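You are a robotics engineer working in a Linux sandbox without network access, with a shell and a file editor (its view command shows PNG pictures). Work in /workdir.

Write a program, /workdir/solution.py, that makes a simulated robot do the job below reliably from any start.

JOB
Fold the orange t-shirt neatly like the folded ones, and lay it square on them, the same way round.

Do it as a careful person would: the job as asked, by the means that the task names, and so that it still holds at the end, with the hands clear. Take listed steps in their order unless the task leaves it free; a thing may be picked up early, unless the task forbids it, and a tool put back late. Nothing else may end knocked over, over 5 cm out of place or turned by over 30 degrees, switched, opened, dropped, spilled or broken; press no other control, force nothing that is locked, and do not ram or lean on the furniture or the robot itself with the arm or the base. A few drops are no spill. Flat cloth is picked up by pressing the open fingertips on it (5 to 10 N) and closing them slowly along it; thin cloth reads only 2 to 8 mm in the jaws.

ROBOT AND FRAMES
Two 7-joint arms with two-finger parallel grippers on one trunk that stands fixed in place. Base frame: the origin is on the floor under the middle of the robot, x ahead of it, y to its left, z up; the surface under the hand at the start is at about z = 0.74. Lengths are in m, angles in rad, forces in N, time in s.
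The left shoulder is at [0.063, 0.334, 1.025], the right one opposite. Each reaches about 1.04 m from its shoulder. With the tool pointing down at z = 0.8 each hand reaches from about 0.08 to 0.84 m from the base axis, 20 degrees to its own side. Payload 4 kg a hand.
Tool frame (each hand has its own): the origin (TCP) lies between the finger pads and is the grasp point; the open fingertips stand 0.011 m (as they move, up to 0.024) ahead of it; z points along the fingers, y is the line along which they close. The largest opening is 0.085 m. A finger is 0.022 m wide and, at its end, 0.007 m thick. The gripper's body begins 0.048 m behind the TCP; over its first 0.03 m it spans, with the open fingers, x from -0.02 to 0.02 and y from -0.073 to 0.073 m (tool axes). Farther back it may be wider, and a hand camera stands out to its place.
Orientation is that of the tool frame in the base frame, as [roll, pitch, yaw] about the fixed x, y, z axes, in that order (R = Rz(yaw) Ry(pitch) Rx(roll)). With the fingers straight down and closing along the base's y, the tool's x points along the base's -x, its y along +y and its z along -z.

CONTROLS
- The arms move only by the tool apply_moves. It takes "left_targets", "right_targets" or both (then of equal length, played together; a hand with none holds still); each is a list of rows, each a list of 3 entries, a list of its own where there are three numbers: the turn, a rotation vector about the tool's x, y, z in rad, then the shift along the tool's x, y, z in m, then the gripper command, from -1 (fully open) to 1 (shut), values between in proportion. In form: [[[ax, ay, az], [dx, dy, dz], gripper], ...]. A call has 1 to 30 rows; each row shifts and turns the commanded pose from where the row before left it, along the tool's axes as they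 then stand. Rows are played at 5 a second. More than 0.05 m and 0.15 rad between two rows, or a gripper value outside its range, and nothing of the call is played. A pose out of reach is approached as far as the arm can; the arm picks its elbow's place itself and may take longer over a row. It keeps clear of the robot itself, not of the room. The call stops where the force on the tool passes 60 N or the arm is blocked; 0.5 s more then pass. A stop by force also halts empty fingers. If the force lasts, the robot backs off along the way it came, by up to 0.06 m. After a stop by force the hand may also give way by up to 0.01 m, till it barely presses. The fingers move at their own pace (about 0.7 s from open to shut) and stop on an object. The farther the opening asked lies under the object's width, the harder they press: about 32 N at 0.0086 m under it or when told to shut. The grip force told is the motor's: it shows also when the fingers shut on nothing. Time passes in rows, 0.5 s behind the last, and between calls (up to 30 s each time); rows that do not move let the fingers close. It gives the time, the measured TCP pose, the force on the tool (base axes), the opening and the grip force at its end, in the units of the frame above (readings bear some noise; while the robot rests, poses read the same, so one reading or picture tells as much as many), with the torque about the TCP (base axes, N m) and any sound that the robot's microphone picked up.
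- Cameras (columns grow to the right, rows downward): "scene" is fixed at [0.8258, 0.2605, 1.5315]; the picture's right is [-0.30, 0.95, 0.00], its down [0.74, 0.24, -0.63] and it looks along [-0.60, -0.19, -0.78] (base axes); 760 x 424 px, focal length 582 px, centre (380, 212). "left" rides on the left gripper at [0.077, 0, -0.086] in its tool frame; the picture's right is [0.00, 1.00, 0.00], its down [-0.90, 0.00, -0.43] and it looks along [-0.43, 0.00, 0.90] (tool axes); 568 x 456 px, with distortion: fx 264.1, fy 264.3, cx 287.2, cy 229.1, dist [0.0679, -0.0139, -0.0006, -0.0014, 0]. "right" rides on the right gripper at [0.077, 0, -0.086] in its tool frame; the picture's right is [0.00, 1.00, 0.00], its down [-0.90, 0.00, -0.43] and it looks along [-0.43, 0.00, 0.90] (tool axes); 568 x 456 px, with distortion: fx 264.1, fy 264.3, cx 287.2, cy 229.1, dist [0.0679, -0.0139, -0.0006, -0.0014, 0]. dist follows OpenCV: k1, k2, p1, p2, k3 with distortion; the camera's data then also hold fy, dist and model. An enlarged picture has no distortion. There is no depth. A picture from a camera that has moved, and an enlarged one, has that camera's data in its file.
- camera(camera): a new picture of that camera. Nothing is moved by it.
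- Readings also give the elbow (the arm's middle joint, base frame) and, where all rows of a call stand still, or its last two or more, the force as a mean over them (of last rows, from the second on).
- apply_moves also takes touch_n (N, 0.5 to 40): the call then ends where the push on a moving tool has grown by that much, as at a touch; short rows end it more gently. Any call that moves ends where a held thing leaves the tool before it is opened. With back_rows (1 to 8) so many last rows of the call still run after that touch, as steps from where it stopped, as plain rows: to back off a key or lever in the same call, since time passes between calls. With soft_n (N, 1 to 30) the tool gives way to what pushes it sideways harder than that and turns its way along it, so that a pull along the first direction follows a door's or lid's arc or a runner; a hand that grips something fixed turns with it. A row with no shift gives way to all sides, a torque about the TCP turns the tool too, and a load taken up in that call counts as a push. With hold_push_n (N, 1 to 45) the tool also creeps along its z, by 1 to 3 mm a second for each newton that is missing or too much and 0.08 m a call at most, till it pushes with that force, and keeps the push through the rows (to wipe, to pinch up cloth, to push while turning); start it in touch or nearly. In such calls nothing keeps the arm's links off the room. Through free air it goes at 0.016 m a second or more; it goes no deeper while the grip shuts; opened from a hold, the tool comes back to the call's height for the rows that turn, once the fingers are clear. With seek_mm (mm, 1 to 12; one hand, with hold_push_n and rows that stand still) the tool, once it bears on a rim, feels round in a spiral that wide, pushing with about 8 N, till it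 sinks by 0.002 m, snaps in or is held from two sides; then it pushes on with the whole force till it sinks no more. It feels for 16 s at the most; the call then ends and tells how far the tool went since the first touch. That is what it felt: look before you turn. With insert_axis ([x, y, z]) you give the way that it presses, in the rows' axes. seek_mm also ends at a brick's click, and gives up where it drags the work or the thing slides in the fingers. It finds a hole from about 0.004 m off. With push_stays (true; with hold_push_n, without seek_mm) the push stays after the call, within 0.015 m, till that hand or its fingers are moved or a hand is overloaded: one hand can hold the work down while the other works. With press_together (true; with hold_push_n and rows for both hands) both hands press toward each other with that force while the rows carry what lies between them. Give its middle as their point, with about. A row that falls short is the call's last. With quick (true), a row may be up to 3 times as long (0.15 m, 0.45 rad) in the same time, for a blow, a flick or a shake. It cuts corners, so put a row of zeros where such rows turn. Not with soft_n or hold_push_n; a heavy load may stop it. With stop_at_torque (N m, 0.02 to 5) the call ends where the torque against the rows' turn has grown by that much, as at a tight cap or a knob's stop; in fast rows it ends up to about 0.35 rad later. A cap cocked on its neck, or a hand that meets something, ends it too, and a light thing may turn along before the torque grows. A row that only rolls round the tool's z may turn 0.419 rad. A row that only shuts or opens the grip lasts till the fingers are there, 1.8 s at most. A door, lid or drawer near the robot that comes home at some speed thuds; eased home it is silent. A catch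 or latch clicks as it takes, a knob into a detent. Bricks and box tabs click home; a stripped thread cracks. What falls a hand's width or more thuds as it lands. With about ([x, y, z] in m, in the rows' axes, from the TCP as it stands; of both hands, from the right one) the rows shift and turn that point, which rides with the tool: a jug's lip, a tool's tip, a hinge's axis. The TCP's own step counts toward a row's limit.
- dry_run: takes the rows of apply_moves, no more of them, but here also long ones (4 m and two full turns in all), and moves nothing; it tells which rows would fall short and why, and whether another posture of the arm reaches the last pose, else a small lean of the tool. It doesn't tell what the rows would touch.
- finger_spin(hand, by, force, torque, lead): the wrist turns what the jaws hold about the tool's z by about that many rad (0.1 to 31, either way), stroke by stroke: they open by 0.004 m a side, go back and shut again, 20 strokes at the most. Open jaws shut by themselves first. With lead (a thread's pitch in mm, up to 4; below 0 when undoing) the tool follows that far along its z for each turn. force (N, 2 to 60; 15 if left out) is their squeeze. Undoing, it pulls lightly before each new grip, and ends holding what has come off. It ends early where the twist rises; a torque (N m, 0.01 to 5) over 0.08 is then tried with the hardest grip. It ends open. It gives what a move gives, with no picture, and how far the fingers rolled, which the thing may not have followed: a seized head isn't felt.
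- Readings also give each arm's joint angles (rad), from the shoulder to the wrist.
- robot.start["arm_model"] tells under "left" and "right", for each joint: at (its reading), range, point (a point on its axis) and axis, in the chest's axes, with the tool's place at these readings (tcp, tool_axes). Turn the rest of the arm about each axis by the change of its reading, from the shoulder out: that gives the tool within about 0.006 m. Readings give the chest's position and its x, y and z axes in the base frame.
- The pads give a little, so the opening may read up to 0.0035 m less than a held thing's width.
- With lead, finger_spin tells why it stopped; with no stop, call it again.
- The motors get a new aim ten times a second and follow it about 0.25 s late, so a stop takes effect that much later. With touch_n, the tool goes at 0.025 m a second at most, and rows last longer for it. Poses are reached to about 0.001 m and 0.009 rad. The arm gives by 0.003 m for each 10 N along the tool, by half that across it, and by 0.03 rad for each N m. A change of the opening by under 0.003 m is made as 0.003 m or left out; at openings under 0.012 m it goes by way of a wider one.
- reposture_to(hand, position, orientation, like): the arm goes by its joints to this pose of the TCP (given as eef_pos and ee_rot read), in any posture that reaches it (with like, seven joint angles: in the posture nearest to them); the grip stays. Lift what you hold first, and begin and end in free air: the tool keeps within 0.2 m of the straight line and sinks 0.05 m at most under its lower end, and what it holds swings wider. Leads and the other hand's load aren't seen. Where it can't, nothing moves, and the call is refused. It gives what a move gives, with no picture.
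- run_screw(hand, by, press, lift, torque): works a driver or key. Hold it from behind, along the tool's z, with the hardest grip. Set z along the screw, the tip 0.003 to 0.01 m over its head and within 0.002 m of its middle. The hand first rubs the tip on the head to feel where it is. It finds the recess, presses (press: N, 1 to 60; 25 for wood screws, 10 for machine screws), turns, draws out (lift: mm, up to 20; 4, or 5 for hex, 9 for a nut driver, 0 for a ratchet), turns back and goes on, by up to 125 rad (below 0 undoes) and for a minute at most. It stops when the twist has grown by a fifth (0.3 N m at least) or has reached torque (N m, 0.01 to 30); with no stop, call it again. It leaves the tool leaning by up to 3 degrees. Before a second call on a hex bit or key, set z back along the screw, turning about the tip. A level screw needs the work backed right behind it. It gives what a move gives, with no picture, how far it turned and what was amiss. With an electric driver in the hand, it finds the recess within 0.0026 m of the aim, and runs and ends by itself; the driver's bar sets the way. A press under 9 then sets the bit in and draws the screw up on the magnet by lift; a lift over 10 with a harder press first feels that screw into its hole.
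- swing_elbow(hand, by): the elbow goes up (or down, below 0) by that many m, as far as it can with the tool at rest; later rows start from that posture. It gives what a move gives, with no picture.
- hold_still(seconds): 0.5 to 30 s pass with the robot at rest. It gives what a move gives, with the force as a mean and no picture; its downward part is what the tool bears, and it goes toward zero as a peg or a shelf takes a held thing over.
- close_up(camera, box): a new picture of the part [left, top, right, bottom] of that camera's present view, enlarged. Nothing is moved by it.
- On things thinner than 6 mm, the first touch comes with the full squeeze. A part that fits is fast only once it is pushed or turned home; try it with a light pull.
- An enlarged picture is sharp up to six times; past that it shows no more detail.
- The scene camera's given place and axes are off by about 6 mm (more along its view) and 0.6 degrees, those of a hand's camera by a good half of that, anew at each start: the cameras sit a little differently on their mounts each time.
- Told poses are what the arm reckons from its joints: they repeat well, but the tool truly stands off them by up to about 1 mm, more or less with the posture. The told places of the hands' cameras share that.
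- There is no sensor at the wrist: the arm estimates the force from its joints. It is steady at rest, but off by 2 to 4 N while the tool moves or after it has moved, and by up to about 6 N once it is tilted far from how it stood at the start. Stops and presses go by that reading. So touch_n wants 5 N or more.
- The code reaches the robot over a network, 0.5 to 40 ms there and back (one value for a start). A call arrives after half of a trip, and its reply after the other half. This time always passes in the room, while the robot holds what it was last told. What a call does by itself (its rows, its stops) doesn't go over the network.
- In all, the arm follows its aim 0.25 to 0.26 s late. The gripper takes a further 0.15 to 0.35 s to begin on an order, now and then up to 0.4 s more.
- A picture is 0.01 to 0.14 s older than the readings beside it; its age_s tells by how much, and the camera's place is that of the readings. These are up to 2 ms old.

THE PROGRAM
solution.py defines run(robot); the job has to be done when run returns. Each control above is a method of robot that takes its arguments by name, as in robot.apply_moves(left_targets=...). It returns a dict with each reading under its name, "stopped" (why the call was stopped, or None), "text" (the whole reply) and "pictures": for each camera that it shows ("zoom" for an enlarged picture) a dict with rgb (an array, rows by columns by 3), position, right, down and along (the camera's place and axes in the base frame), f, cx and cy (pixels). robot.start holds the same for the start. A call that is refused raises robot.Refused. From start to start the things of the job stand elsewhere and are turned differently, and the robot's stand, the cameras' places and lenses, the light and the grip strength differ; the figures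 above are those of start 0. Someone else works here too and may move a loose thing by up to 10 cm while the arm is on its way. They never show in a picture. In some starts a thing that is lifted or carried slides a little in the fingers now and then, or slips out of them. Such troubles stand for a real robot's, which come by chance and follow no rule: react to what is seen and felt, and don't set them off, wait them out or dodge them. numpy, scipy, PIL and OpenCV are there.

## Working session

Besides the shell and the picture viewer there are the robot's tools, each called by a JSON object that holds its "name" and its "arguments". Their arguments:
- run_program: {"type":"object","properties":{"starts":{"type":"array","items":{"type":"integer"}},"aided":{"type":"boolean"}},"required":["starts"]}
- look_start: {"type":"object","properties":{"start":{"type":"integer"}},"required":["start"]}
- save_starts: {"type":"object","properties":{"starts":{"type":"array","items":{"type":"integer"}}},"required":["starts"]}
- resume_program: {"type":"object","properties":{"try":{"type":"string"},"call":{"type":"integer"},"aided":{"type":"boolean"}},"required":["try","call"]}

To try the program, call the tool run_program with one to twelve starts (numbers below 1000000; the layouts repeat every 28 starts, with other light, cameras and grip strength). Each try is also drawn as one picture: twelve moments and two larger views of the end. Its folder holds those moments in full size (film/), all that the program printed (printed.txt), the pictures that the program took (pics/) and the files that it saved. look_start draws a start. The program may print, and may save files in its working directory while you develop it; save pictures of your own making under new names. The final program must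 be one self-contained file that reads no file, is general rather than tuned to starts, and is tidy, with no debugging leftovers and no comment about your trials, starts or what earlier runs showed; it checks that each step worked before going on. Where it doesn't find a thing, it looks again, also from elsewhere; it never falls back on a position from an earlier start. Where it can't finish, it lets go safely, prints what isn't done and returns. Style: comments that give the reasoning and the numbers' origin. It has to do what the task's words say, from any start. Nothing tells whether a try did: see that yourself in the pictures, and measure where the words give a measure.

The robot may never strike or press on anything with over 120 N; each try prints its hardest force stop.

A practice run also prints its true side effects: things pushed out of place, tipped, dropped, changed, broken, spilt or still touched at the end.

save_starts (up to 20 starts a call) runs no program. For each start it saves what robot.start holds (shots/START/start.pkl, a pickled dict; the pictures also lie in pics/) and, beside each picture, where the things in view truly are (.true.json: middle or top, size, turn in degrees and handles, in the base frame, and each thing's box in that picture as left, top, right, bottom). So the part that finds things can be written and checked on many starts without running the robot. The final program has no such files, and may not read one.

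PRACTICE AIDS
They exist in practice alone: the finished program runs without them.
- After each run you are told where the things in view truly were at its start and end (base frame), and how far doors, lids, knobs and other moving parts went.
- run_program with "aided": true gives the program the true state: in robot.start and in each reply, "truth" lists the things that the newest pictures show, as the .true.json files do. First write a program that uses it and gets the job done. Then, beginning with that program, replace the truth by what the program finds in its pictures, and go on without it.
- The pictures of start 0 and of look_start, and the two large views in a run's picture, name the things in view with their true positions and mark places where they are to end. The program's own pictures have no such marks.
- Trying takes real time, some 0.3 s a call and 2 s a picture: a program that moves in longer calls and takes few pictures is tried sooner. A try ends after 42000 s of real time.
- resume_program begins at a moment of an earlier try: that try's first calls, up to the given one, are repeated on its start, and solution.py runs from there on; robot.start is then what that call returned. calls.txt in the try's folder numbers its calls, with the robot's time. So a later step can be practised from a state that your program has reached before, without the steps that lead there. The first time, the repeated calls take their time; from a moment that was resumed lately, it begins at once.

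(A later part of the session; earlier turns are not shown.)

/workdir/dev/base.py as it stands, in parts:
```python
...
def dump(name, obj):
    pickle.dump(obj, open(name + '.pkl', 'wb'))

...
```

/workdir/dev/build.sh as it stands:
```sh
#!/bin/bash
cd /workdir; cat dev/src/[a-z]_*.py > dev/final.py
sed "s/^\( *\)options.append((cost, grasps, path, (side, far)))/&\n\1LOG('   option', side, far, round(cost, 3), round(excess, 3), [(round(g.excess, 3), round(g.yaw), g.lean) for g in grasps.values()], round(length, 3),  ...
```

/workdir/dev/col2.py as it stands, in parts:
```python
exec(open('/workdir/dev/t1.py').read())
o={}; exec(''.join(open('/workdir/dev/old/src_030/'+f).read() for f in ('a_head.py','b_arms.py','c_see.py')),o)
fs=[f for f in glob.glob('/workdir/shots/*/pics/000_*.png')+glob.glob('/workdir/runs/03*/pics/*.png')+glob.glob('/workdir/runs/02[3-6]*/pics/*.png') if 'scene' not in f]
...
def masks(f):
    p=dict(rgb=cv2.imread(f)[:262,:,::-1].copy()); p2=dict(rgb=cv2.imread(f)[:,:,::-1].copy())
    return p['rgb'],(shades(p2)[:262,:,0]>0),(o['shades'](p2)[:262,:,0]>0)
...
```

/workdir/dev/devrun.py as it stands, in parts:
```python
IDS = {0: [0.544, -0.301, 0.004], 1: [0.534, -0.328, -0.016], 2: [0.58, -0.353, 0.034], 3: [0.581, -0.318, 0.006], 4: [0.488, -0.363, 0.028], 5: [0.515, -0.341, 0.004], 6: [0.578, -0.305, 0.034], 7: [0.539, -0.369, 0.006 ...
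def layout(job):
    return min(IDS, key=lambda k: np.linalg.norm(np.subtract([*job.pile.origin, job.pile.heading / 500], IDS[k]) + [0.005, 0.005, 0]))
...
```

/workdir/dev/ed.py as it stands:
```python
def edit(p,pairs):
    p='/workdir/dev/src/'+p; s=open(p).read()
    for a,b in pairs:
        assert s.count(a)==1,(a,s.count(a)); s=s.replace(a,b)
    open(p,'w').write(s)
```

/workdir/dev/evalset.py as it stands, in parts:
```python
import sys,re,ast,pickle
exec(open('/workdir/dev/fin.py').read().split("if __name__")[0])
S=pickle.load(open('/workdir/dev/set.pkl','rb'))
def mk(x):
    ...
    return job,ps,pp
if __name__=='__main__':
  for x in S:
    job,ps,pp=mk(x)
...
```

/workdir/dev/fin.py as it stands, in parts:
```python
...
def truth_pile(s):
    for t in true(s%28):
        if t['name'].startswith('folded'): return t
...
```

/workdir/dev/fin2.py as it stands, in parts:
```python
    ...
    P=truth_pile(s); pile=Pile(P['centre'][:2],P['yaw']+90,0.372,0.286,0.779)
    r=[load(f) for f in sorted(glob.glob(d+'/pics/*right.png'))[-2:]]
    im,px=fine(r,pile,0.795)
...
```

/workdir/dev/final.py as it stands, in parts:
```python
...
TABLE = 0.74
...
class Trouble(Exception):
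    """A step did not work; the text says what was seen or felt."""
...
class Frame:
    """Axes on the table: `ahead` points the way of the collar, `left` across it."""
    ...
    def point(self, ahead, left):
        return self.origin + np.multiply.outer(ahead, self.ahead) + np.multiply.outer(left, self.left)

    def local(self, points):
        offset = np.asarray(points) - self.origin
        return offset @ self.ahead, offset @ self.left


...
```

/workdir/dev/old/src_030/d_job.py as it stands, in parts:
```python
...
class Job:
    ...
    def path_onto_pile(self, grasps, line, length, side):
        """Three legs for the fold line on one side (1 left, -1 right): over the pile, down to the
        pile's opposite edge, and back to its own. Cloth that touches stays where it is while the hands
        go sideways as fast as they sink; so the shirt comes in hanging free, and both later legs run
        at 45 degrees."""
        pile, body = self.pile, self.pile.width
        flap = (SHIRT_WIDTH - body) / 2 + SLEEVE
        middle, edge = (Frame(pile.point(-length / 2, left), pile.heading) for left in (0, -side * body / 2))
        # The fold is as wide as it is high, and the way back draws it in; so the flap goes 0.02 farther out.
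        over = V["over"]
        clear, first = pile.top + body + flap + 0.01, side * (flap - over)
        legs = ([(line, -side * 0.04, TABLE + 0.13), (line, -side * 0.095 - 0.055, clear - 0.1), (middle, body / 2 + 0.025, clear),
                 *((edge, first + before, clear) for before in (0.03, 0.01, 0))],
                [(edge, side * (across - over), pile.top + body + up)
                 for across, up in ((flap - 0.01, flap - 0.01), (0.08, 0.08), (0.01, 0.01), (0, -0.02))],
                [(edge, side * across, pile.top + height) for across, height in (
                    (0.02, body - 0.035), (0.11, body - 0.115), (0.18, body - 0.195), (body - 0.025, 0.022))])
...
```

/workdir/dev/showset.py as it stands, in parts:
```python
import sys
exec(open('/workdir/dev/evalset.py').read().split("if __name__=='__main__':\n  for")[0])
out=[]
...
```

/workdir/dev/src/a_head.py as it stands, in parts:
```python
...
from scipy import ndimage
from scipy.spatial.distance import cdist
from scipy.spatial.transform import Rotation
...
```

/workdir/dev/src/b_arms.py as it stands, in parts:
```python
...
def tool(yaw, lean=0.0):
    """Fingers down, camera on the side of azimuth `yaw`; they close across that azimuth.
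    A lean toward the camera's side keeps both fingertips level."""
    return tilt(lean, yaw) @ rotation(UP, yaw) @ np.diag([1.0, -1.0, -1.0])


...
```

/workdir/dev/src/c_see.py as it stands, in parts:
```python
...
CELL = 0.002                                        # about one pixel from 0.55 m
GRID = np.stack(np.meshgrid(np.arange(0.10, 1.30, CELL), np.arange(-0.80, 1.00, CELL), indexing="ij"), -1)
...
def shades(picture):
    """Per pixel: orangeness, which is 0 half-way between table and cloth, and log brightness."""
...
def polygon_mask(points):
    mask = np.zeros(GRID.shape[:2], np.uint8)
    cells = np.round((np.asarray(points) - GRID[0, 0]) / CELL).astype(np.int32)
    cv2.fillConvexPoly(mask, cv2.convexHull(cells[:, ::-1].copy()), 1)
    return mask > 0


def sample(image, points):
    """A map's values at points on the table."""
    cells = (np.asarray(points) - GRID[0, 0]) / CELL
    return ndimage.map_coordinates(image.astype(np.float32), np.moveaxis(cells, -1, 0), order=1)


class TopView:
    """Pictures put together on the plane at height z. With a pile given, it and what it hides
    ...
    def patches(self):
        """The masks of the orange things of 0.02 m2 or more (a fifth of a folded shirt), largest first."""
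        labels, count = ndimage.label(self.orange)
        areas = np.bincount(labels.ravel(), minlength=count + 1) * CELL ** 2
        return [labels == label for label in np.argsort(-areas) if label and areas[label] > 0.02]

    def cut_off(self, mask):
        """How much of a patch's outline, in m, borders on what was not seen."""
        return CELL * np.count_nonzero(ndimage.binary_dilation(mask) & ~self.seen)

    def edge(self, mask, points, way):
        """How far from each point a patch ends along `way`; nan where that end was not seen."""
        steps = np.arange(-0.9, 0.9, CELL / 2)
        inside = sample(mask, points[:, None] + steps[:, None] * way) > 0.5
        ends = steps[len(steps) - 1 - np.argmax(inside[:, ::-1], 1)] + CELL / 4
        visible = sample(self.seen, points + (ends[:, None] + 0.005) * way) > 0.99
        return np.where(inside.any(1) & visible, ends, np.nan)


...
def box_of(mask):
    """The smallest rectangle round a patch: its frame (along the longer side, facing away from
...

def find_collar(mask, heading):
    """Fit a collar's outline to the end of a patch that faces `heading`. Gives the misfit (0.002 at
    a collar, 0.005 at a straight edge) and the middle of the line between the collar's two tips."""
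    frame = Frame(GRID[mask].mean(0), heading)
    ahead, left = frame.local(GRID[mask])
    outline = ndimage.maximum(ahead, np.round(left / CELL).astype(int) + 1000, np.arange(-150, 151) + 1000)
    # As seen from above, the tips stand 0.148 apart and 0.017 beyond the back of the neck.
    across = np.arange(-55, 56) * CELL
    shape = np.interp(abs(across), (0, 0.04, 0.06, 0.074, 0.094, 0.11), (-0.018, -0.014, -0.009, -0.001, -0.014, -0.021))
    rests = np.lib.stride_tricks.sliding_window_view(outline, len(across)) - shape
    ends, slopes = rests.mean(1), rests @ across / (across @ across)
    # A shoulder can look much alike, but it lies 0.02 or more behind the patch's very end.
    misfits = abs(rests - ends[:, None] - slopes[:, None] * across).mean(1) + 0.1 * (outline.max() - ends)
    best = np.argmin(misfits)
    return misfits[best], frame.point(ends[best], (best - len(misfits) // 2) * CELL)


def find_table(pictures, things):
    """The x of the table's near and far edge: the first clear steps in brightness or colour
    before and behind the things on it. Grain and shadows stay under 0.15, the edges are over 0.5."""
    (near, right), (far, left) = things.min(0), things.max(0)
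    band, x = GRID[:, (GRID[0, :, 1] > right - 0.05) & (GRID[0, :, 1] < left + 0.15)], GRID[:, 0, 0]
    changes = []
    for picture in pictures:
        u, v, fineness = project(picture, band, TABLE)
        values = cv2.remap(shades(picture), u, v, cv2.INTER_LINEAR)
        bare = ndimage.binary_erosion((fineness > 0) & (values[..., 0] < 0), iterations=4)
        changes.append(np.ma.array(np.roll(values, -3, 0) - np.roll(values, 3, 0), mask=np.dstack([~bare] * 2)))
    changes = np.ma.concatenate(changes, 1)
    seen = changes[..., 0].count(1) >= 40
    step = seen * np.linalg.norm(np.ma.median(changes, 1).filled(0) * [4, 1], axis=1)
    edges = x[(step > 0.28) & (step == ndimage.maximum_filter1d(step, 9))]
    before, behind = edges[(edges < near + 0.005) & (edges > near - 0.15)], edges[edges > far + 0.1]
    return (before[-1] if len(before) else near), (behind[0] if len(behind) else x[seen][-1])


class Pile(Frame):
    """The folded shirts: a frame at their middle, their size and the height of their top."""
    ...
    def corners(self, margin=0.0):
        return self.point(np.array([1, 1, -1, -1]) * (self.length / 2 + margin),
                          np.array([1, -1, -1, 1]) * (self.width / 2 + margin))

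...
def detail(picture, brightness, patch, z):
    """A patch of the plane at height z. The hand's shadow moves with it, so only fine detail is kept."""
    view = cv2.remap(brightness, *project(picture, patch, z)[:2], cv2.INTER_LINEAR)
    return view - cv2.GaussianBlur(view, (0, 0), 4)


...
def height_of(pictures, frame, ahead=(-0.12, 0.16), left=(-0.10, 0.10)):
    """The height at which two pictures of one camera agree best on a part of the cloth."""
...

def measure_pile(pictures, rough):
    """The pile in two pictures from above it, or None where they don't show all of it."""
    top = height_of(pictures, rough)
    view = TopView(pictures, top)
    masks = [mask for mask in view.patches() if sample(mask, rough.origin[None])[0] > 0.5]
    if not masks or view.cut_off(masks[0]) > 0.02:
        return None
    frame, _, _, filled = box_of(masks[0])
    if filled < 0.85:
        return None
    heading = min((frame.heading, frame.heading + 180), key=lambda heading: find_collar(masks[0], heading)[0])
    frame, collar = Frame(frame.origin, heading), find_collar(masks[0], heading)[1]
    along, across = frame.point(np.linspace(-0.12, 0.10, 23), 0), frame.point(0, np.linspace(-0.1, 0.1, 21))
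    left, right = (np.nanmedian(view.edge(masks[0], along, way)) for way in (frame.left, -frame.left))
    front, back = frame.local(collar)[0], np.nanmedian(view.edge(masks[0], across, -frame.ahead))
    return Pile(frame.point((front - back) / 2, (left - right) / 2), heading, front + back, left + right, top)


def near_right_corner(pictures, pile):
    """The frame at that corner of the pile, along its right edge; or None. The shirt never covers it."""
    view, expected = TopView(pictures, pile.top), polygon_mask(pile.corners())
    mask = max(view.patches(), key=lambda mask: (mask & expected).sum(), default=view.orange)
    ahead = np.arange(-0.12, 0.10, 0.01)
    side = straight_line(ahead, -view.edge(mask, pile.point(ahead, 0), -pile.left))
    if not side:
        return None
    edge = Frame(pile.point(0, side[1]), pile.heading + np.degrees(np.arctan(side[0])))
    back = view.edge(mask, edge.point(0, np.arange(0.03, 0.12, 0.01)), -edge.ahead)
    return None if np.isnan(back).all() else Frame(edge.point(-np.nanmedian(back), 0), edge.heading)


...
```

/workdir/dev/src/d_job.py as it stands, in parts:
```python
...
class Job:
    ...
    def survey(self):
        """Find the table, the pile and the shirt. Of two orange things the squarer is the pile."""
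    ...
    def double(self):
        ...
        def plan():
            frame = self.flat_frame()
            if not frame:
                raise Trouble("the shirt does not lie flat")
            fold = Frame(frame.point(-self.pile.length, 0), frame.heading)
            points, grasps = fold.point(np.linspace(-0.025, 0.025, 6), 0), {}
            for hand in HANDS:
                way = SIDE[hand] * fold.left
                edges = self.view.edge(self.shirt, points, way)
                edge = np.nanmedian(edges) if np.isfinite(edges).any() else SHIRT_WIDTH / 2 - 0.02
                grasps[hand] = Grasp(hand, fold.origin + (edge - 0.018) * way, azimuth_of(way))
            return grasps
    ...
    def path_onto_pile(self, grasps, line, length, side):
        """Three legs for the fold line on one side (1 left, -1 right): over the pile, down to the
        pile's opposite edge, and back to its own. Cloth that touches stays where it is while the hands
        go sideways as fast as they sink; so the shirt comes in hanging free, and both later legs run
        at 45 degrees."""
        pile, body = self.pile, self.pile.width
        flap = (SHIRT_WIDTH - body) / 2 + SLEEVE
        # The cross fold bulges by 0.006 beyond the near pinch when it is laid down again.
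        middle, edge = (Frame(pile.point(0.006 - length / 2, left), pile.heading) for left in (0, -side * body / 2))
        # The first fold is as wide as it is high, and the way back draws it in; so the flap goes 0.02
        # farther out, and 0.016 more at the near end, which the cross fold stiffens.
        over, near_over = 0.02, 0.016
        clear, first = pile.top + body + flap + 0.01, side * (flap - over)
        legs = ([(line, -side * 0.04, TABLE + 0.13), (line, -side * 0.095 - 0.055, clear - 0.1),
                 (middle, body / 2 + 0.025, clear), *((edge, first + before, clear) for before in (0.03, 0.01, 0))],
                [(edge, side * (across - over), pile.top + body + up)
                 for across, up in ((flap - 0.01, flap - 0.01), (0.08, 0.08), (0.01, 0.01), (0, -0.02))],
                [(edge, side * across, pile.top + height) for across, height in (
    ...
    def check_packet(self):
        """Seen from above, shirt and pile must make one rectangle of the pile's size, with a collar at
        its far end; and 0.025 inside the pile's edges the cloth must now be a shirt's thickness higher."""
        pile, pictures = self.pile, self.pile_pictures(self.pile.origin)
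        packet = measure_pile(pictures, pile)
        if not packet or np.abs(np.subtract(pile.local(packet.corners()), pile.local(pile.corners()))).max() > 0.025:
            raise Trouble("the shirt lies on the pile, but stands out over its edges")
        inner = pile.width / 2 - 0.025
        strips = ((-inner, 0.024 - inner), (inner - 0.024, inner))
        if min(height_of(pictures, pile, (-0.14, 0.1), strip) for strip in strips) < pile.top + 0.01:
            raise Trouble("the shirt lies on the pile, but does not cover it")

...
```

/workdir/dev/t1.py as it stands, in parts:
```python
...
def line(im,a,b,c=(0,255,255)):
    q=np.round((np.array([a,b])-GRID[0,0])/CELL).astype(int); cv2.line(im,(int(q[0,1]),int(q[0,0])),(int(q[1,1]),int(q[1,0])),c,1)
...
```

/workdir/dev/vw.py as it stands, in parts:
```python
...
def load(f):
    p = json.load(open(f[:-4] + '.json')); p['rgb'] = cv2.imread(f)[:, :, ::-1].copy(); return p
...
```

```bash
cd /workdir && cat > dev/mkmasks.py <<'E'
import sys
exec(open('/workdir/dev/evalset.py').read().split("if __name__=='__main__':\n  for")[0])
R=[]; seen=set()
for x in S:
    job,ps,pp=mk(x); p=job.pile
    R.append((x['kind'][:4],x['run'],x['s'],np.packbits(job.shirt),0,x['neck']))
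    if (x['run'],x['s']) not in seen:
        seen.add((x['run'],x['s'])); v=TopView(pp,p.top); m=[m for m in v.patches() if sample(m,p.origin[None])[0]>.5][0]
        h=box_of(m)[0].heading; P=truth_pile(x['s'])
        R.append(('pile',x['run'],x['s'],np.packbits(m),h,Frame(P['centre'][:2],P['yaw']+90).point(0.16,0))); R.append(('back',x['run'],x['s'],np.packbits(m),h+180,None))
pickle.dump(R,open('/workdir/dev/masks.pkl','wb'))
E
python dev/mkmasks.py; cat > dev/prof4.py <<'E'
import pickle
exec(open('/workdir/dev/t1.py').read())
R=pickle.load(open('/workdir/dev/masks.pkl','rb')); np.set_printoptions(suppress=True,linewidth=200)
def fc(mask,heading,mode):
    frame = Frame(GRID[mask].mean(0), heading)
    ahead, left = frame.local(GRID[mask])
    outline = ndimage.maximum(ahead, np.round(left / CELL).astype(int) + 1000, np.arange(-150, 151) + 1000)
    across = np.arange(-55, 56) * CELL
    shape = np.interp(abs(across), (0, 0.04, 0.06, 0.074, 0.094, 0.11), (-0.018, -0.014, -0.009, -0.001, -0.014, -0.021))
    W = np.lib.stride_tricks.sliding_window_view(outline, len(across))
    ends=W.mean(1)-shape.mean(); W=W-W.mean(1,keepdims=True); W=W-np.outer(W@across/(across@across),across); sh=shape-shape.mean()
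    pen=np.maximum(0,outline.max()-ends)
    if mode==0: m=(abs(W-sh).mean(1)+0.1*pen)*1000
    if mode==1: m=(abs(W-sh).mean(1)-abs(W).mean(1)+0.1*pen)*1000
    if mode==2: m=-10*(W@sh)/np.linalg.norm(sh)/(np.linalg.norm(W,axis=1)+1e-6)+100*pen
    if mode==3: m=-10*(W@sh)/np.linalg.norm(sh)/(np.linalg.norm(W,axis=1)+0.02)+100*pen
    b=np.argmin(m); far=abs(np.arange(len(m))-b)>15
    return m[b],m[far].min()-m[b],frame.point(ends[b],(b-len(m)//2)*CELL)
for mode in range(4):
  print('mode',mode)
  for k in ('doub','fold','pile','back'):
    F=[];ss=[]
    for r in R:
        if r[0]!=k: continue
        a,b,c=fc(np.unpackbits(r[3]).reshape(GRID.shape[:2])>0,r[4],mode)
        n=r[5] if r[5] is not None else ([0.722,0.088] if (r[2],k)==(2029,'fold') else [np.nan]*2)
        F.append([a,b,*((c-n[:2])*1000)]); ss.append(r[2])
    F=np.array(F); print('  ',k,'mean',np.nanmean(F,0).round(1),'sd',np.nanstd(F,0).round(1),'min',np.nanmin(F,0).round(1),'max',np.nanmax(F,0).round(1),F[ss.index(2029)].round(1))
E
python dev/prof4.py 2>/dev/null
```

```text
mode 0
   doub mean [ 2.   5.4 18.1  3.7] sd [0.7 0.9 4.4 2.8] min [ 1.   2.6  8.7 -2.7] max [ 4.5  6.8 26.   9.6] [2.8 3.4 nan nan]
   fold mean [ 1.8  5.4 18.1  2.8] sd [0.6 1.  4.2 3. ] min [ 1.   1.7  9.  -3.7] max [ 4.   7.2 25.8 10.2] [ 3.3  1.7 18.   2.2]
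   pile mean [ 2.3  5.2 15.8 -0.4] sd [0.3 0.3 3.9 5.7] min [  1.9   4.4   6.9 -12.9] max [ 3.   5.9 28.3 14.1] [ 2.4  5.2 12.6 -1.5]
   back mean [4.  0.2 nan nan] sd [0.1 0.2 nan nan] min [3.6 0.  nan nan] max [4.3 0.7 nan nan] [3.9 0.3 nan nan]
mode 1
   doub mean [-3.1  5.4 18.1  3.3] sd [0.8 0.8 4.4 3.1] min [-4.   2.4  8.6 -6.7] max [-0.4  6.2 26.   8.3] [-2.1  4.6  nan  nan]
   fold mean [-3.1  5.1 18.2  2.6] sd [0.7 0.8 4.2 3. ] min [-3.8  1.7  9.  -3.7] max [-0.4  6.1 25.8 10.2] [-0.4  1.7 18.1  0.2]
   pile mean [-2.2  3.3 15.8 -0.5] sd [0.2 0.3 3.9 5.8] min [ -2.6   2.8   6.9 -12.9] max [-1.7  3.8 28.3 14.1] [-2.   3.1 12.6 -1.5]
   back mean [0.6 0.  nan nan] sd [ 0.  0. nan nan] min [0.5 0.  nan nan] max [0.7 0.2 nan nan] [0.6 0.1 nan nan]
mode 2
   doub mean [-9.1  7.3 18.1  2.9] sd [0.7 1.1 4.4 3. ] min [-9.8  3.8  8.6 -4.7] max [-6.   9.4 26.   8.3] [-8.5  5.   nan  nan]
   fold mean [-9.2  6.6 18.2  2.4] sd [0.6 1.4 4.2 3.1] min [-9.8  2.   9.  -5.9] max [-7.   9.  25.8 10. ] [-7.1  2.  18.1 -1.8]
   pile mean [-8.8  7.4 15.7 -0.6] sd [0.2 0.2 3.9 5.9] min [ -9.1   6.9   6.9 -13.6] max [-8.3  7.9 28.3 14.1] [-8.7  7.5 12.6 -1.5]
   back mean [-3.5  0.4  nan  nan] sd [0.5 0.5 nan nan] min [-5.9  0.   nan  nan] max [-3.1  2.7  nan  nan] [-3.3  0.3  nan  nan]
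mode 3
   doub mean [-6.9  6.1 18.1  2.8] sd [0.5 0.8 4.4 3. ] min [-7.5  3.3  8.6 -4.7] max [-4.7  7.8 26.   8.3] [-6.5  4.9  nan  nan]
   fold mean [-6.9  5.3 18.2  2.1] sd [0.4 1.1 4.2 3.2] min [-7.3  2.1  9.  -5.9] max [-5.1  7.4 25.8 10. ] [-5.1  2.1 18.2 -3.8]
   pile mean [-6.6  5.3 15.7 -0.7] sd [0.2 0.2 3.9 5.8] min [ -6.8   4.9   6.9 -13.6] max [-6.2  5.7 28.3 14.1] [-6.5  5.4 12.6 -1.5]
   back mean [-3.1  0.2  nan  nan] sd [0.1 0.1 nan nan] min [-3.3  0.   nan  nan] max [-3.   0.5  nan  nan] [-3.2  0.3  nan  nan]
```

```bash
cd /workdir/dev && python - <<'E'
s=open('src/c_see.py').read()
a=s.index('def find_collar'); b=s.index('def find_table')
s=s[:a]+'''def find_collar(mask, heading):
    """Slide a collar's outline along the end of a patch that faces `heading`. Gives by how much it
    fits better than a straight line (0.002 at a collar, below 0 elsewhere), and the middle of the
    line between the collar's tips. They stand 0.148 apart and 0.017 beyond the back of the neck."""
    across = np.arange(-55, 56) * CELL
    shape = np.interp(abs(across), (0, 0.04, 0.06, 0.074, 0.094, 0.11), (0.018, 0.014, 0.009, 0.001, 0.014, 0.021))
    frame = Frame(GRID[mask].mean(0), heading)
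    ahead, left = frame.local(GRID[mask])
    outline = ndimage.maximum(ahead, np.round(left / CELL).astype(int) + 1000, np.arange(-150, 151) + 1000)
    pieces = np.lib.stride_tricks.sliding_window_view(outline, len(across))
    ends = (pieces + shape).mean(1)
    gains = abs(detrend(pieces)).mean(1) - abs(detrend(pieces + shape)).mean(1)
    # A shoulder can look much alike, but it lies 0.02 or more behind the patch's very end.
    gains -= 0.1 * np.maximum(0, outline.max() - ends)
    best = np.argmax(gains)
    return gains[best], frame.point(ends[best], (best - len(gains) // 2) * CELL)


'''+s[b:]
a=s.index('    if filled < 0.85:'); b=s.index('    along, across = frame.point(np.linspace(-0.12, 0.10, 23)')
s=s[:a]+'''    heading = max((frame.heading, frame.heading + 180), key=lambda heading: find_collar(masks[0], heading)[0])
    frame, (gain, collar) = Frame(frame.origin, heading), find_collar(masks[0], heading)
    if filled < 0.85 or gain < 0:
        return None
'''+s[b:]
open('src/c_see.py','w').write(s)
from ed import edit
edit('a_head.py',[("from scipy.spatial.distance","from scipy.signal import detrend\nfrom scipy.spatial.distance")])
E
cd ..; python dev/evalset.py > /tmp/ev.txt; cat > dev/evsum.py <<'E'
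import numpy as np,re
L=[l.split() for l in open('/tmp/ev.txt')]
A=np.array([[float(v) for v in l[3:6]+l[7:]] for l in L])
np.set_printoptions(suppress=True,linewidth=200)
print('dx dy gain | pile x y collar x y len wid head gain back ok length')
for f in (np.nanmean,np.nanstd,np.nanmin,np.nanmax): print(f(A,0).round(1))
for l,a in zip(L,A):
    if a[12]==0 or l[1]=='2029' or abs(a[1])>10: print(*l)
print([(l[1],int(a[13]-a[7])) for l,a in zip(L,A) if a[13]])
E
python dev/evsum.py; python - <<'E'
# the packets, as check_packet sees them
exec(open('/workdir/dev/fin.py').read().split("if __name__")[0])
for d in sorted(glob.glob('/workdir/runs/03[56]_start*')):
    s=int(d.split('start')[1]); P=truth_pile(s); r=[load(f) for f in sorted(glob.glob(d+'/pics/*right.png'))[-2:]]
    T=Frame(P['centre'][:2],P['yaw']+90); p=measure_pile(r,T)
    if p:
        v=TopView(r,p.top); m=v.patches()[0]; print(s,np.round(np.array([*T.local(p.origin),p.length,p.width,find_collar(m,p.heading)[0]])*1000,1),round(p.heading-T.heading,1))
    else: print(s,None)
E
```

```text
dx dy gain | pile x y collar x y len wid head gain back ok length
[ 18.1   2.9   3.1  -2.1  -4.2 176.2  -0.8 356.4 276.6  -0.1   2.2  -0.6   1.  179.5   0.8   0.1]
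[  4.4   3.1   0.7   3.9   3.9   4.    4.4   1.6   1.8   0.7   0.2   0.    0.1 180.8   0.1   0.1]
[  9.   -7.    0.4 -11.  -12.  167.  -11.  353.  273.   -1.6   1.7  -0.7   0.    0.    0.6  -0.1]
[ 26.   10.    4.    7.    6.  188.   10.  365.  282.    1.2   2.6  -0.5   1.  381.    1.    0.5]
25 11 fold 12.0 0.0 2.9 pile -4.0 -8.0 176.0 -5.0 358.0 278.0 1.1 2.6 -0.7 0 0 0.836 0.209
25 15 fold 21.0 10.0 2.2 pile -8.0 -8.0 171.0 -4.0 357.0 279.0 -1.3 1.8 -0.6 0 0 0.803 0.302
36 2029 doub nan nan 2.1 pile -4.0 -1.0 173.0 0.0 354.0 274.0 -0.7 2.0 -0.6 1 0 0.94 0.07
36 2029 fold nan nan 0.4 pile -4.0 -1.0 173.0 0.0 354.0 274.0 -0.7 2.0 -0.6 1 356 0.74 0.088
[('0', 17), ('13', 9), ('14', 16), ('20', 9), ('24', 14), ('25', 3), ('26', 3), ('4', 22), ('7', 7), ('0', 4), ('11', 3), ('13', -4), ('14', 13), ('15', 2), ('15', -6), ('19', 8), ('19', 6), ('20', -4), ('23', 14), ('4', 10), ('7', 3), ('9', 7), ('11', 6), ('13', -7), ('15', 1), ('19', 15), ('2', 12), ('20', 2), ('21', 10), ('23', 6), ('25', 5), ('26', 2), ('4', 0), ('7', 0), ('10', 9), ('11', 18), ('13', -8), ('14', 10), ('16', 2), ('18', 11), ('20', -3), ('21', 11), ('22', 7), ('25', -2), ('25', -3), ('26', -3), ('1008', 4), ('1012', -3), ('1015', 0), ('1018', -1), ('1021', 1), ('1021', 2), ('1024', 6), ('1028', 5), ('1029', 1), ('1030', 2), ('1031', 3), ('1033', 10), ('12', 8), ('2016', 13), ('2017', 10), ('2019', 16), ('2021', -1), ('2024', 3), ('2027', 0), ('2029', 2), ('2030', 4), ('2031', 7), ('2033', 8), ('2035', -2), ('2043', 3)]
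1008 [  6.7  -3.5 353.8 284.    3. ] -0.4
1012 [  4.7  -6.9 348.9 281.    3. ] 1.2
1015 [  5.2 -11.2 357.3 288.    2.4] -0.1
1018 [  1.2  -8.8 349.6 284.    2.9] 2.2
1021 [-14.   -1.  358.9 271.    1.6] -2.4
1024 [ 10.5  -7.6 355.2 283.    2.1] -0.4
1028 [  3.7  -3.9 350.2 279.    2.1] 1.0
1029 [ -0.9 -18.5 343.5 292.    1.4] -2.4
1030 [ 11.2 -11.9 354.3 283.    2.8] 0.6
1031 [ 11.8  -9.  357.4 286.    2.7] -0.7
1033 [  2.   -7.5 356.7 297.    2.3] 4.3
12 [  3.3  -5.8 357.7 290.    2.7] 1.7
2016 None
2017 [  7.    5.8 367.  276.    1. ] 0.1
2019 None
2021 [ 11.8  -6.2 352.8 288.    2.4] 1.3
2024 [ 11.5   6.2 363.1 287.    2.8] 0.1
2027 [ 19.9 -18.6 364.  295.    0.7] 0.3
2029 [  0.6  16.7 352.3 317.    0.4] -4.8
2030 [ -4.1  -8.8 350.  274.    3.2] -1.8
2031 [  1.6   3.  355.3 297.    3.1] -1.5
2033 [ 20.   -9.3 364.1 273.    1. ] -1.9
2035 [ -1.   -1.  343.  297.    2.3] 1.0
2043 [ 13.6  -1.2 358.2 276.    1.8] -1.8
```

```bash
cd /workdir/dev && python - <<'E'
from ed import edit
s=open('src/c_see.py').read()
a=s.index('def measure_pile'); b=s.index('def near_right_corner')
s=s[:a]+'''def measure_pile(pictures, rough):
    """The pile in two pictures from above it, or None where they don't show all of it."""
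    top = height_of(pictures, rough)
    view = TopView(pictures, top)
    mask = view.patch_at(rough.origin)
    if mask is None:
        return None
    frame, _, _, filled = box_of(mask)
    heading = max((frame.heading, frame.heading + 180), key=lambda heading: find_collar(mask, heading)[0])
    frame, (gain, collar) = Frame(frame.origin, heading), find_collar(mask, heading)
    if filled < 0.85 or gain < 0:
        return None
    along, across = frame.point(np.linspace(-0.12, 0.10, 23), 0), frame.point(0, np.linspace(-0.1, 0.1, 21))
    width = sum(np.nanmedian(view.edge(mask, along, way)) for way in (frame.left, -frame.left))
    # A lower shirt may stand out at one side, so it is the top one's collar that gives the middle line.
    (front, middle), back = frame.local(collar), np.nanmedian(view.edge(mask, across, -frame.ahead))
    return Pile(frame.point((front - back) / 2, middle), heading, front + back, width, top)


'''+s[b:]
open('src/c_see.py','w').write(s)
edit('c_see.py',[('''    def edge(self, mask, points, way):''','''    def patch_at(self, xy):
        """The mask of the orange thing at a place, or None unless all of it was seen."""
        masks = [mask for mask in self.patches() if sample(mask, xy[None])[0] > 0.5]
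        return masks[0] if masks and self.cut_off(masks[0]) < 0.02 else None

    def edge(self, mask, points, way):''')])
edit('d_job.py',[('''        # The cross fold bulges by 0.006 beyond the near pinch when it is laid down again.
        middle, edge = (Frame(pile.point(0.006 - length / 2, left), pile.heading) for left in (0, -side * body / 2))
''','''        middle, edge = (Frame(pile.point(-length / 2, left), pile.heading) for left in (0, -side * body / 2))
'''),
('''            fold = Frame(frame.point(-self.pile.length, 0), frame.heading)
''','''            # The fold's bulge adds to the length.
            fold = Frame(frame.point(0.003 - self.pile.length, 0), frame.heading)
'''),
('''        packet = measure_pile(pictures, pile)
        if not packet or np.abs(np.subtract(pile.local(packet.corners()), pile.local(pile.corners()))).max() > 0.025:
            raise Trouble("the shirt lies on the pile, but stands out over its edges")
''','''        mask = TopView(pictures, pile.top + 0.015).patch_at(pile.origin)
        if mask is None or np.any(mask & ~polygon_mask(pile.corners(0.028))):
            raise Trouble("the shirt lies on the pile, but stands out over its edges")
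        if abs(pile.local(find_collar(mask, pile.heading)[1])[1]) > 0.035:
            raise Trouble("the shirt lies on the pile, but its collar is not in the middle")
'''),
('''        """Seen from above, shirt and pile must make one rectangle of the pile's size, with a collar at
        its far end; and 0.025 inside the pile's edges the cloth must now be a shirt's thickness higher."""''',
'''        """Seen from above, nothing may lie over 0.025 outside the pile (pictures add 0.003), and the collar
        must be in the middle; 0.025 inside the pile's edges the cloth must now be a shirt's thickness higher."""''')])
E
cat > var_cal.py <<'E'
def setup(robot): pass
def vary(v): pass
_cal = Job.calibrate
_sb = shift_between
def shift_between(pictures, centre):
    steps = np.arange(-90, 91) * CELL
    patch = Frame(centre, 0).point(*np.meshgrid(steps, steps, indexing="ij"))
    first, second = (detail(picture, shades(picture)[..., 1].copy(), patch, TABLE) for picture in pictures)
    sc = cv2.matchTemplate(second, first[15:-15, 15:-15], cv2.TM_CCOEFF_NORMED)
    s = _sb(pictures, centre); print('score', round(float(sc.max()), 2), np.round(s * 1000, 1), end=' ')
    return s
def calibrate(self, hand):
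    _cal(self, hand); print(hand, 'offset', np.round(tool(0, 9) @ self.arms.camera_offset[hand] * 1000, 1))
Job.calibrate = calibrate
def do(self):
    self.survey(); p = self.pile; v = IDS[layout(self)]; T = Frame(v[:2], v[2] * 500)
    print('pile', np.round(np.array([*T.local(p.origin), p.length, p.width, p.top]) * 1000, 1), round(p.heading - T.heading, 1))
Job.do = do
E
cd ..; bash dev/build.sh dev/var_cal.py; cd dev; python mock2.py 0 15 2>&1 | tail -12
```

```text
score 1.0 [0. 0.] left offset [0. 0. 0.]
score 1.0 [0. 0.] right offset [0. 0. 0.]
pile [-1.400e+00 -2.000e-01  3.552e+02  2.780e+02  7.720e+02] -0.1
The shirt lies folded on the pile.
start 0 time 36 calls 29 releases 0 gap (np.float64(0.308), 8) cpu 3
score 1.0 [0. 0.] left offset [0. 0. 0.]
score 1.0 [-0.4  0. ] right offset [ 0.  -0.2  0. ]
pile [-1.600e+00 -1.000e-01  3.564e+02  2.780e+02  7.720e+02] 0.1
The shirt lies folded on the pile.
start 15 time 37 calls 29 releases 0 gap (np.float64(0.308), 8) cpu 2
```

{"name": "run_program", "arguments": {"starts": [26,19,20,14,13,1012,1028,1015,1031,2027,2033,2024], "aided": true}}

```text
start 26: the program ran to its end; ended at 51 s after 30 calls; force stops 0; side effects: none; picture: runs/037_start26/film.png
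truly, at the start (base frame, m): orange t-shirt middle [0.592, -0.063, 0.764], its own corners (two of the hem, then the upper outer ends) [[0.449, 0.046, 0.742], [0.379, -0.038, 0.755], [0.625, -0.256, 0.741], [0.531, 0.032, 0.775]], the middle of its top edge [0.745, -0.08, 0.742], 27% lying open; folded orange t-shirt middle [0.567, -0.469, 0.769], turned -91.0 degrees
truly, at the end (base frame, m): orange t-shirt middle [0.592, -0.063, 0.764], its own corners (two of the hem, then the upper outer ends) [[0.449, 0.046, 0.742], [0.379, -0.038, 0.755], [0.625, -0.256, 0.741], [0.531, 0.032, 0.775]], the middle of its top edge [0.745, -0.08, 0.742], 27% lying open; folded orange t-shirt middle [0.567, -0.469, 0.769], turned -91.0 degrees
score 0.92 [-3.6  8. ] left offset [-4.6 -2.1 -0. ]
score 0.94 [1.2 0. ] right offset [-0.   0.7 -0. ]
pile [-1.300e+00  3.000e-01  3.553e+02  2.750e+02  7.680e+02] -0.1
The shirt lies folded on the pile.

start 19: the program ran to its end; ended at 56 s after 30 calls; force stops 0; side effects: none; picture: runs/037_start19/film.png
truly, at the start (base frame, m): orange t-shirt middle [0.466, 0.391, 0.764], its own corners (two of the hem, then the upper outer ends) [[0.308, 0.475, 0.742], [0.252, 0.38, 0.755], [0.531, 0.205, 0.741], [0.391, 0.474, 0.775]], the middle of its top edge [0.621, 0.399, 0.742], 27% lying open; folded orange t-shirt middle [0.524, -0.039, 0.769], turned -91.0 degrees; folded orange t-shirt middle [0.53, -0.049, 0.749], turned -94.0 degrees
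truly, at the end (base frame, m): orange t-shirt middle [0.466, 0.391, 0.764], its own corners (two of the hem, then the upper outer ends) [[0.308, 0.475, 0.742], [0.252, 0.38, 0.755], [0.531, 0.205, 0.741], [0.391, 0.474, 0.775]], the middle of its top edge [0.621, 0.399, 0.742], 27% lying open; folded orange t-shirt middle [0.524, -0.039, 0.769], turned -91.0 degrees
score 0.88 [  5.2 -11.2] left offset [6.5 3.  0. ]
score 0.97 [ 4.4 -2.4] right offset [ 1.4  2.5 -0. ]
pile [ -3.3  -2.4 355.6 279.  774. ] 0.6
The shirt lies folded on the pile.

start 20: the program ran to its end; ended at 48 s after 29 calls; force stops 0; side effects: none; picture: runs/037_start20/film.png
truly, at the start (base frame, m): orange t-shirt middle [0.472, -0.022, 0.764], its own corners (two of the hem, then the upper outer ends) [[0.326, 0.081, 0.742], [0.259, -0.006, 0.755], [0.513, -0.215, 0.741], [0.408, 0.07, 0.775]], the middle of its top edge [0.626, -0.034, 0.742], 27% lying open; folded orange t-shirt middle [0.497, -0.461, 0.769], turned -91.0 degrees; folded orange t-shirt middle [0.503, -0.472, 0.749], turned -94.0 degrees
truly, at the end (base frame, m): orange t-shirt middle [0.472, -0.022, 0.764], its own corners (two of the hem, then the upper outer ends) [[0.326, 0.081, 0.742], [0.259, -0.006, 0.755], [0.513, -0.215, 0.741], [0.408, 0.07, 0.775]], the middle of its top edge [0.626, -0.034, 0.742], 27% lying open; folded orange t-shirt middle [0.497, -0.461, 0.769], turned -91.0 degrees
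score 0.93 [-5.6  7.2] left offset [-4.2 -3.2 -0. ]
score 0.88 [  0.8 -10.4] right offset [ 6.   0.5 -0. ]
pile [  0.   -2.9 356.9 276.  771. ] 0.2
The shirt lies folded on the pile.

start 14: the program ran to its end; ended at 50 s after 29 calls; force stops 0; side effects: none; picture: runs/037_start14/film.png
truly, at the start (base frame, m): orange t-shirt middle [0.508, -0.006, 0.764], its own corners (two of the hem, then the upper outer ends) [[0.359, 0.094, 0.742], [0.294, 0.005, 0.755], [0.553, -0.197, 0.741], [0.441, 0.085, 0.775]], the middle of its top edge [0.662, -0.013, 0.742], 27% lying open; folded orange t-shirt middle [0.53, -0.454, 0.769], turned -69.0 degrees; folded orange t-shirt middle [0.534, -0.464, 0.749], turned -72.0 degrees
truly, at the end (base frame, m): orange t-shirt middle [0.508, -0.006, 0.764], its own corners (two of the hem, then the upper outer ends) [[0.359, 0.094, 0.742], [0.294, 0.005, 0.755], [0.553, -0.197, 0.741], [0.441, 0.085, 0.775]], the middle of its top edge [0.662, -0.013, 0.742], 27% lying open; folded orange t-shirt middle [0.53, -0.454, 0.769], turned -69.0 degrees
score 0.91 [-3.2 -8.8] left offset [ 5.1 -1.8  0. ]
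score 0.86 [-4.8  0.8] right offset [-0.5 -2.8 -0. ]
pile [ -2.    2.8 356.6 272.  773. ] -0.8
The shirt lies folded on the pile.

start 13: the program ran to its end; ended at 47 s after 29 calls; force stops 0; side effects: none; picture: runs/037_start13/film.png
truly, at the start (base frame, m): orange t-shirt middle [0.569, 0.112, 0.764], its own corners (two of the hem, then the upper outer ends) [[0.416, 0.204, 0.742], [0.355, 0.113, 0.755], [0.624, -0.077, 0.741], [0.499, 0.199, 0.775]], the middle of its top edge [0.724, 0.111, 0.742], 27% lying open; folded orange t-shirt middle [0.618, -0.347, 0.769], turned -98.0 degrees; folded orange t-shirt middle [0.621, -0.358, 0.749], turned -101.0 degrees
truly, at the end (base frame, m): orange t-shirt middle [0.569, 0.112, 0.764], its own corners (two of the hem, then the upper outer ends) [[0.416, 0.204, 0.742], [0.355, 0.113, 0.755], [0.624, -0.077, 0.741], [0.499, 0.199, 0.775]], the middle of its top edge [0.724, 0.111, 0.742], 27% lying open; folded orange t-shirt middle [0.618, -0.347, 0.769], turned -98.0 degrees
score 0.91 [9.6 9.6] left offset [-5.5  5.5  0. ]
score 0.94 [17.2 -1.2] right offset [ 0.7  9.9 -0. ]
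pile [ -1.3   1.4 354.8 275.  772. ] -0.5
The shirt lies folded on the pile.

start 1012: the program ran to its end; ended at 51 s after 30 calls; force stops 0; side effects: none; picture: runs/037_start1012/film.png
truly, at the start (base frame, m): orange t-shirt middle [0.478, 0.056, 0.764], its own corners (two of the hem, then the upper outer ends) [[0.327, 0.153, 0.742], [0.264, 0.064, 0.754], [0.526, -0.135, 0.741], [0.41, 0.145, 0.775]], the middle of its top edge [0.632, 0.05, 0.742], 27% lying open; folded orange t-shirt middle [0.488, -0.363, 0.769], turned -76.0 degrees; folded orange t-shirt middle [0.493, -0.366, 0.749], turned -79.0 degrees
truly, at the end (base frame, m): orange t-shirt middle [0.478, 0.056, 0.764], its own corners (two of the hem, then the upper outer ends) [[0.327, 0.153, 0.742], [0.264, 0.064, 0.754], [0.526, -0.135, 0.741], [0.41, 0.145, 0.775]], the middle of its top edge [0.632, 0.05, 0.742], 27% lying open; folded orange t-shirt middle [0.488, -0.363, 0.769], turned -76.0 degrees
score 0.92 [-0.4 13.6] left offset [-7.9 -0.2  0. ]
score 0.93 [-2.8  4. ] right offset [-2.3 -1.6 -0. ]
pile [-2.800e+00  7.000e-01  3.585e+02  2.750e+02  7.730e+02] 0.0
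The shirt lies folded on the pile.

start 1028: the program ran to its end; ended at 48 s after 29 calls; force stops 0; side effects: none; picture: runs/037_start1028/film.png
truly, at the start (base frame, m): orange t-shirt middle [0.472, -0.022, 0.764], its own corners (two of the hem, then the upper outer ends) [[0.326, 0.081, 0.742], [0.259, -0.006, 0.755], [0.513, -0.215, 0.741], [0.408, 0.07, 0.775]], the middle of its top edge [0.626, -0.034, 0.742], 27% lying open; folded orange t-shirt middle [0.497, -0.461, 0.769], turned -91.0 degrees; folded orange t-shirt middle [0.503, -0.472, 0.749], turned -94.0 degrees
truly, at the end (base frame, m): orange t-shirt middle [0.472, -0.022, 0.764], its own corners (two of the hem, then the upper outer ends) [[0.326, 0.081, 0.742], [0.259, -0.006, 0.755], [0.513, -0.215, 0.741], [0.408, 0.07, 0.775]], the middle of its top edge [0.626, -0.034, 0.742], 27% lying open; folded orange t-shirt middle [0.497, -0.461, 0.769], turned -91.0 degrees
score 0.94 [3.2 1.6] left offset [-0.9  1.8 -0. ]
score 0.92 [1.6 0.4] right offset [-0.2  0.9  0. ]
pile [-1.700e+00  1.000e-01  3.557e+02  2.760e+02  7.740e+02] 0.2
The shirt lies folded on the pile.

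start 1015: the program ran to its end; ended at 49 s after 30 calls; force stops 0; side effects: none; picture: runs/037_start1015/film.png
truly, at the start (base frame, m): orange t-shirt middle [0.573, 0.064, 0.764], its own corners (two of the hem, then the upper outer ends) [[0.424, 0.164, 0.742], [0.359, 0.075, 0.755], [0.618, -0.127, 0.741], [0.507, 0.155, 0.775]], the middle of its top edge [0.727, 0.057, 0.742], 27% lying open; folded orange t-shirt middle [0.539, -0.369, 0.769], turned -87.0 degrees; folded orange t-shirt middle [0.544, -0.374, 0.749], turned -89.0 degrees
truly, at the end (base frame, m): orange t-shirt middle [0.573, 0.064, 0.764], its own corners (two of the hem, then the upper outer ends) [[0.424, 0.164, 0.742], [0.359, 0.075, 0.755], [0.618, -0.127, 0.741], [0.507, 0.155, 0.775]], the middle of its top edge [0.727, 0.057, 0.742], 27% lying open; folded orange t-shirt middle [0.539, -0.369, 0.769], turned -87.0 degrees
score 0.93 [7.2 3.2] left offset [-1.8  4.2 -0. ]
score 0.85 [ 1.2 -0.8] right offset [0.5 0.7 0. ]
pile [-2.400e+00  3.000e-01  3.575e+02  2.770e+02  7.720e+02] -0.1
The shirt lies folded on the pile.

start 1031: the program ran to its end; ended at 47 s after 29 calls; force stops 0; side effects: none; picture: runs/037_start1031/film.png
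truly, at the start (base frame, m): orange t-shirt middle [0.508, 0.094, 0.764], its own corners (two of the hem, then the upper outer ends) [[0.355, 0.187, 0.742], [0.294, 0.095, 0.755], [0.562, -0.096, 0.741], [0.438, 0.181, 0.775]], the middle of its top edge [0.663, 0.093, 0.742], 27% lying open; folded orange t-shirt middle [0.5, -0.356, 0.769], turned -98.0 degrees; folded orange t-shirt middle [0.504, -0.368, 0.749], turned -100.0 degrees
truly, at the end (base frame, m): orange t-shirt middle [0.508, 0.094, 0.764], its own corners (two of the hem, then the upper outer ends) [[0.355, 0.187, 0.742], [0.294, 0.095, 0.755], [0.562, -0.096, 0.741], [0.438, 0.181, 0.775]], the middle of its top edge [0.663, 0.093, 0.742], 27% lying open; folded orange t-shirt middle [0.5, -0.356, 0.769], turned -98.0 degrees
score 0.92 [-6.8  5.2] left offset [-3.  -3.9  0. ]
score 0.89 [-0.4 10. ] right offset [-5.8 -0.2 -0. ]
pile [ -3.    2.8 355.8 279.  775. ] -0.6
The shirt lies folded on the pile.

start 2027: the program ran to its end; ended at 55 s after 30 calls; force stops 0; side effects: none; picture: runs/037_start2027/film.png
truly, at the start (base frame, m): orange t-shirt middle [0.61, 0.335, 0.764], its own corners (two of the hem, then the upper outer ends) [[0.457, 0.43, 0.742], [0.395, 0.339, 0.755], [0.661, 0.145, 0.741], [0.54, 0.424, 0.775]], the middle of its top edge [0.764, 0.332, 0.742], 27% lying open; folded orange t-shirt middle [0.615, -0.103, 0.769], turned -99.0 degrees; folded orange t-shirt middle [0.618, -0.113, 0.749], turned -101.0 degrees
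truly, at the end (base frame, m): orange t-shirt middle [0.61, 0.335, 0.764], its own corners (two of the hem, then the upper outer ends) [[0.457, 0.43, 0.742], [0.395, 0.339, 0.755], [0.661, 0.145, 0.741], [0.54, 0.424, 0.775]], the middle of its top edge [0.764, 0.332, 0.742], 27% lying open; folded orange t-shirt middle [0.615, -0.103, 0.769], turned -99.0 degrees
score 0.92 [-3.6 -1.6] left offset [ 0.9 -2.1  0. ]
score 0.94 [12.4 14.4] right offset [-8.3  7.2 -0. ]
pile [ -2.1   2.6 354.7 275.  772. ] -0.5
The shirt lies folded on the pile.

start 2033: the program ran to its end; ended at 51 s after 30 calls; force stops 0; side effects: none; picture: runs/037_start2033/film.png
truly, at the start (base frame, m): orange t-shirt middle [0.497, 0.082, 0.764], its own corners (two of the hem, then the upper outer ends) [[0.348, 0.182, 0.742], [0.283, 0.094, 0.755], [0.542, -0.109, 0.741], [0.431, 0.173, 0.775]], the middle of its top edge [0.651, 0.074, 0.742], 27% lying open; folded orange t-shirt middle [0.469, -0.346, 0.769], turned -80.0 degrees; folded orange t-shirt middle [0.474, -0.346, 0.749], turned -82.0 degrees
truly, at the end (base frame, m): orange t-shirt middle [0.497, 0.082, 0.764], its own corners (two of the hem, then the upper outer ends) [[0.348, 0.182, 0.742], [0.283, 0.094, 0.755], [0.542, -0.109, 0.741], [0.431, 0.173, 0.775]], the middle of its top edge [0.651, 0.074, 0.742], 27% lying open; folded orange t-shirt middle [0.469, -0.346, 0.769], turned -80.0 degrees
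score 0.95 [ -2.8 -10.4] left offset [ 6.  -1.6 -0. ]
score 0.93 [ 4.8 15.2] right offset [-8.8  2.8 -0. ]
pile [ -1.4   2.6 356.  274.  775. ] 0.0
The shirt lies folded on the pile.

start 2024: the program ran to its end; ended at 51 s after 30 calls; force stops 0; side effects: none; picture: runs/037_start2024/film.png
truly, at the start (base frame, m): orange t-shirt middle [0.559, 0.165, 0.764], its own corners (two of the hem, then the upper outer ends) [[0.399, 0.246, 0.742], [0.345, 0.15, 0.755], [0.627, -0.02, 0.741], [0.482, 0.247, 0.775]], the middle of its top edge [0.713, 0.175, 0.742], 27% lying open; folded orange t-shirt middle [0.524, -0.279, 0.769], turned -92.0 degrees; folded orange t-shirt middle [0.529, -0.29, 0.749], turned -95.0 degrees
truly, at the end (base frame, m): orange t-shirt middle [0.559, 0.165, 0.764], its own corners (two of the hem, then the upper outer ends) [[0.399, 0.246, 0.742], [0.345, 0.15, 0.755], [0.627, -0.02, 0.741], [0.482, 0.247, 0.775]], the middle of its top edge [0.713, 0.175, 0.742], 27% lying open; folded orange t-shirt middle [0.524, -0.279, 0.769], turned -92.0 degrees
score 0.96 [-0.8 -5.6] left offset [ 3.2 -0.5  0. ]
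score 0.68 [-6.8  3.6] right offset [-2.1 -3.9 -0. ]
pile [ -2.7   2.1 355.2 277.  774. ] -1.0
The shirt lies folded on the pile.
```

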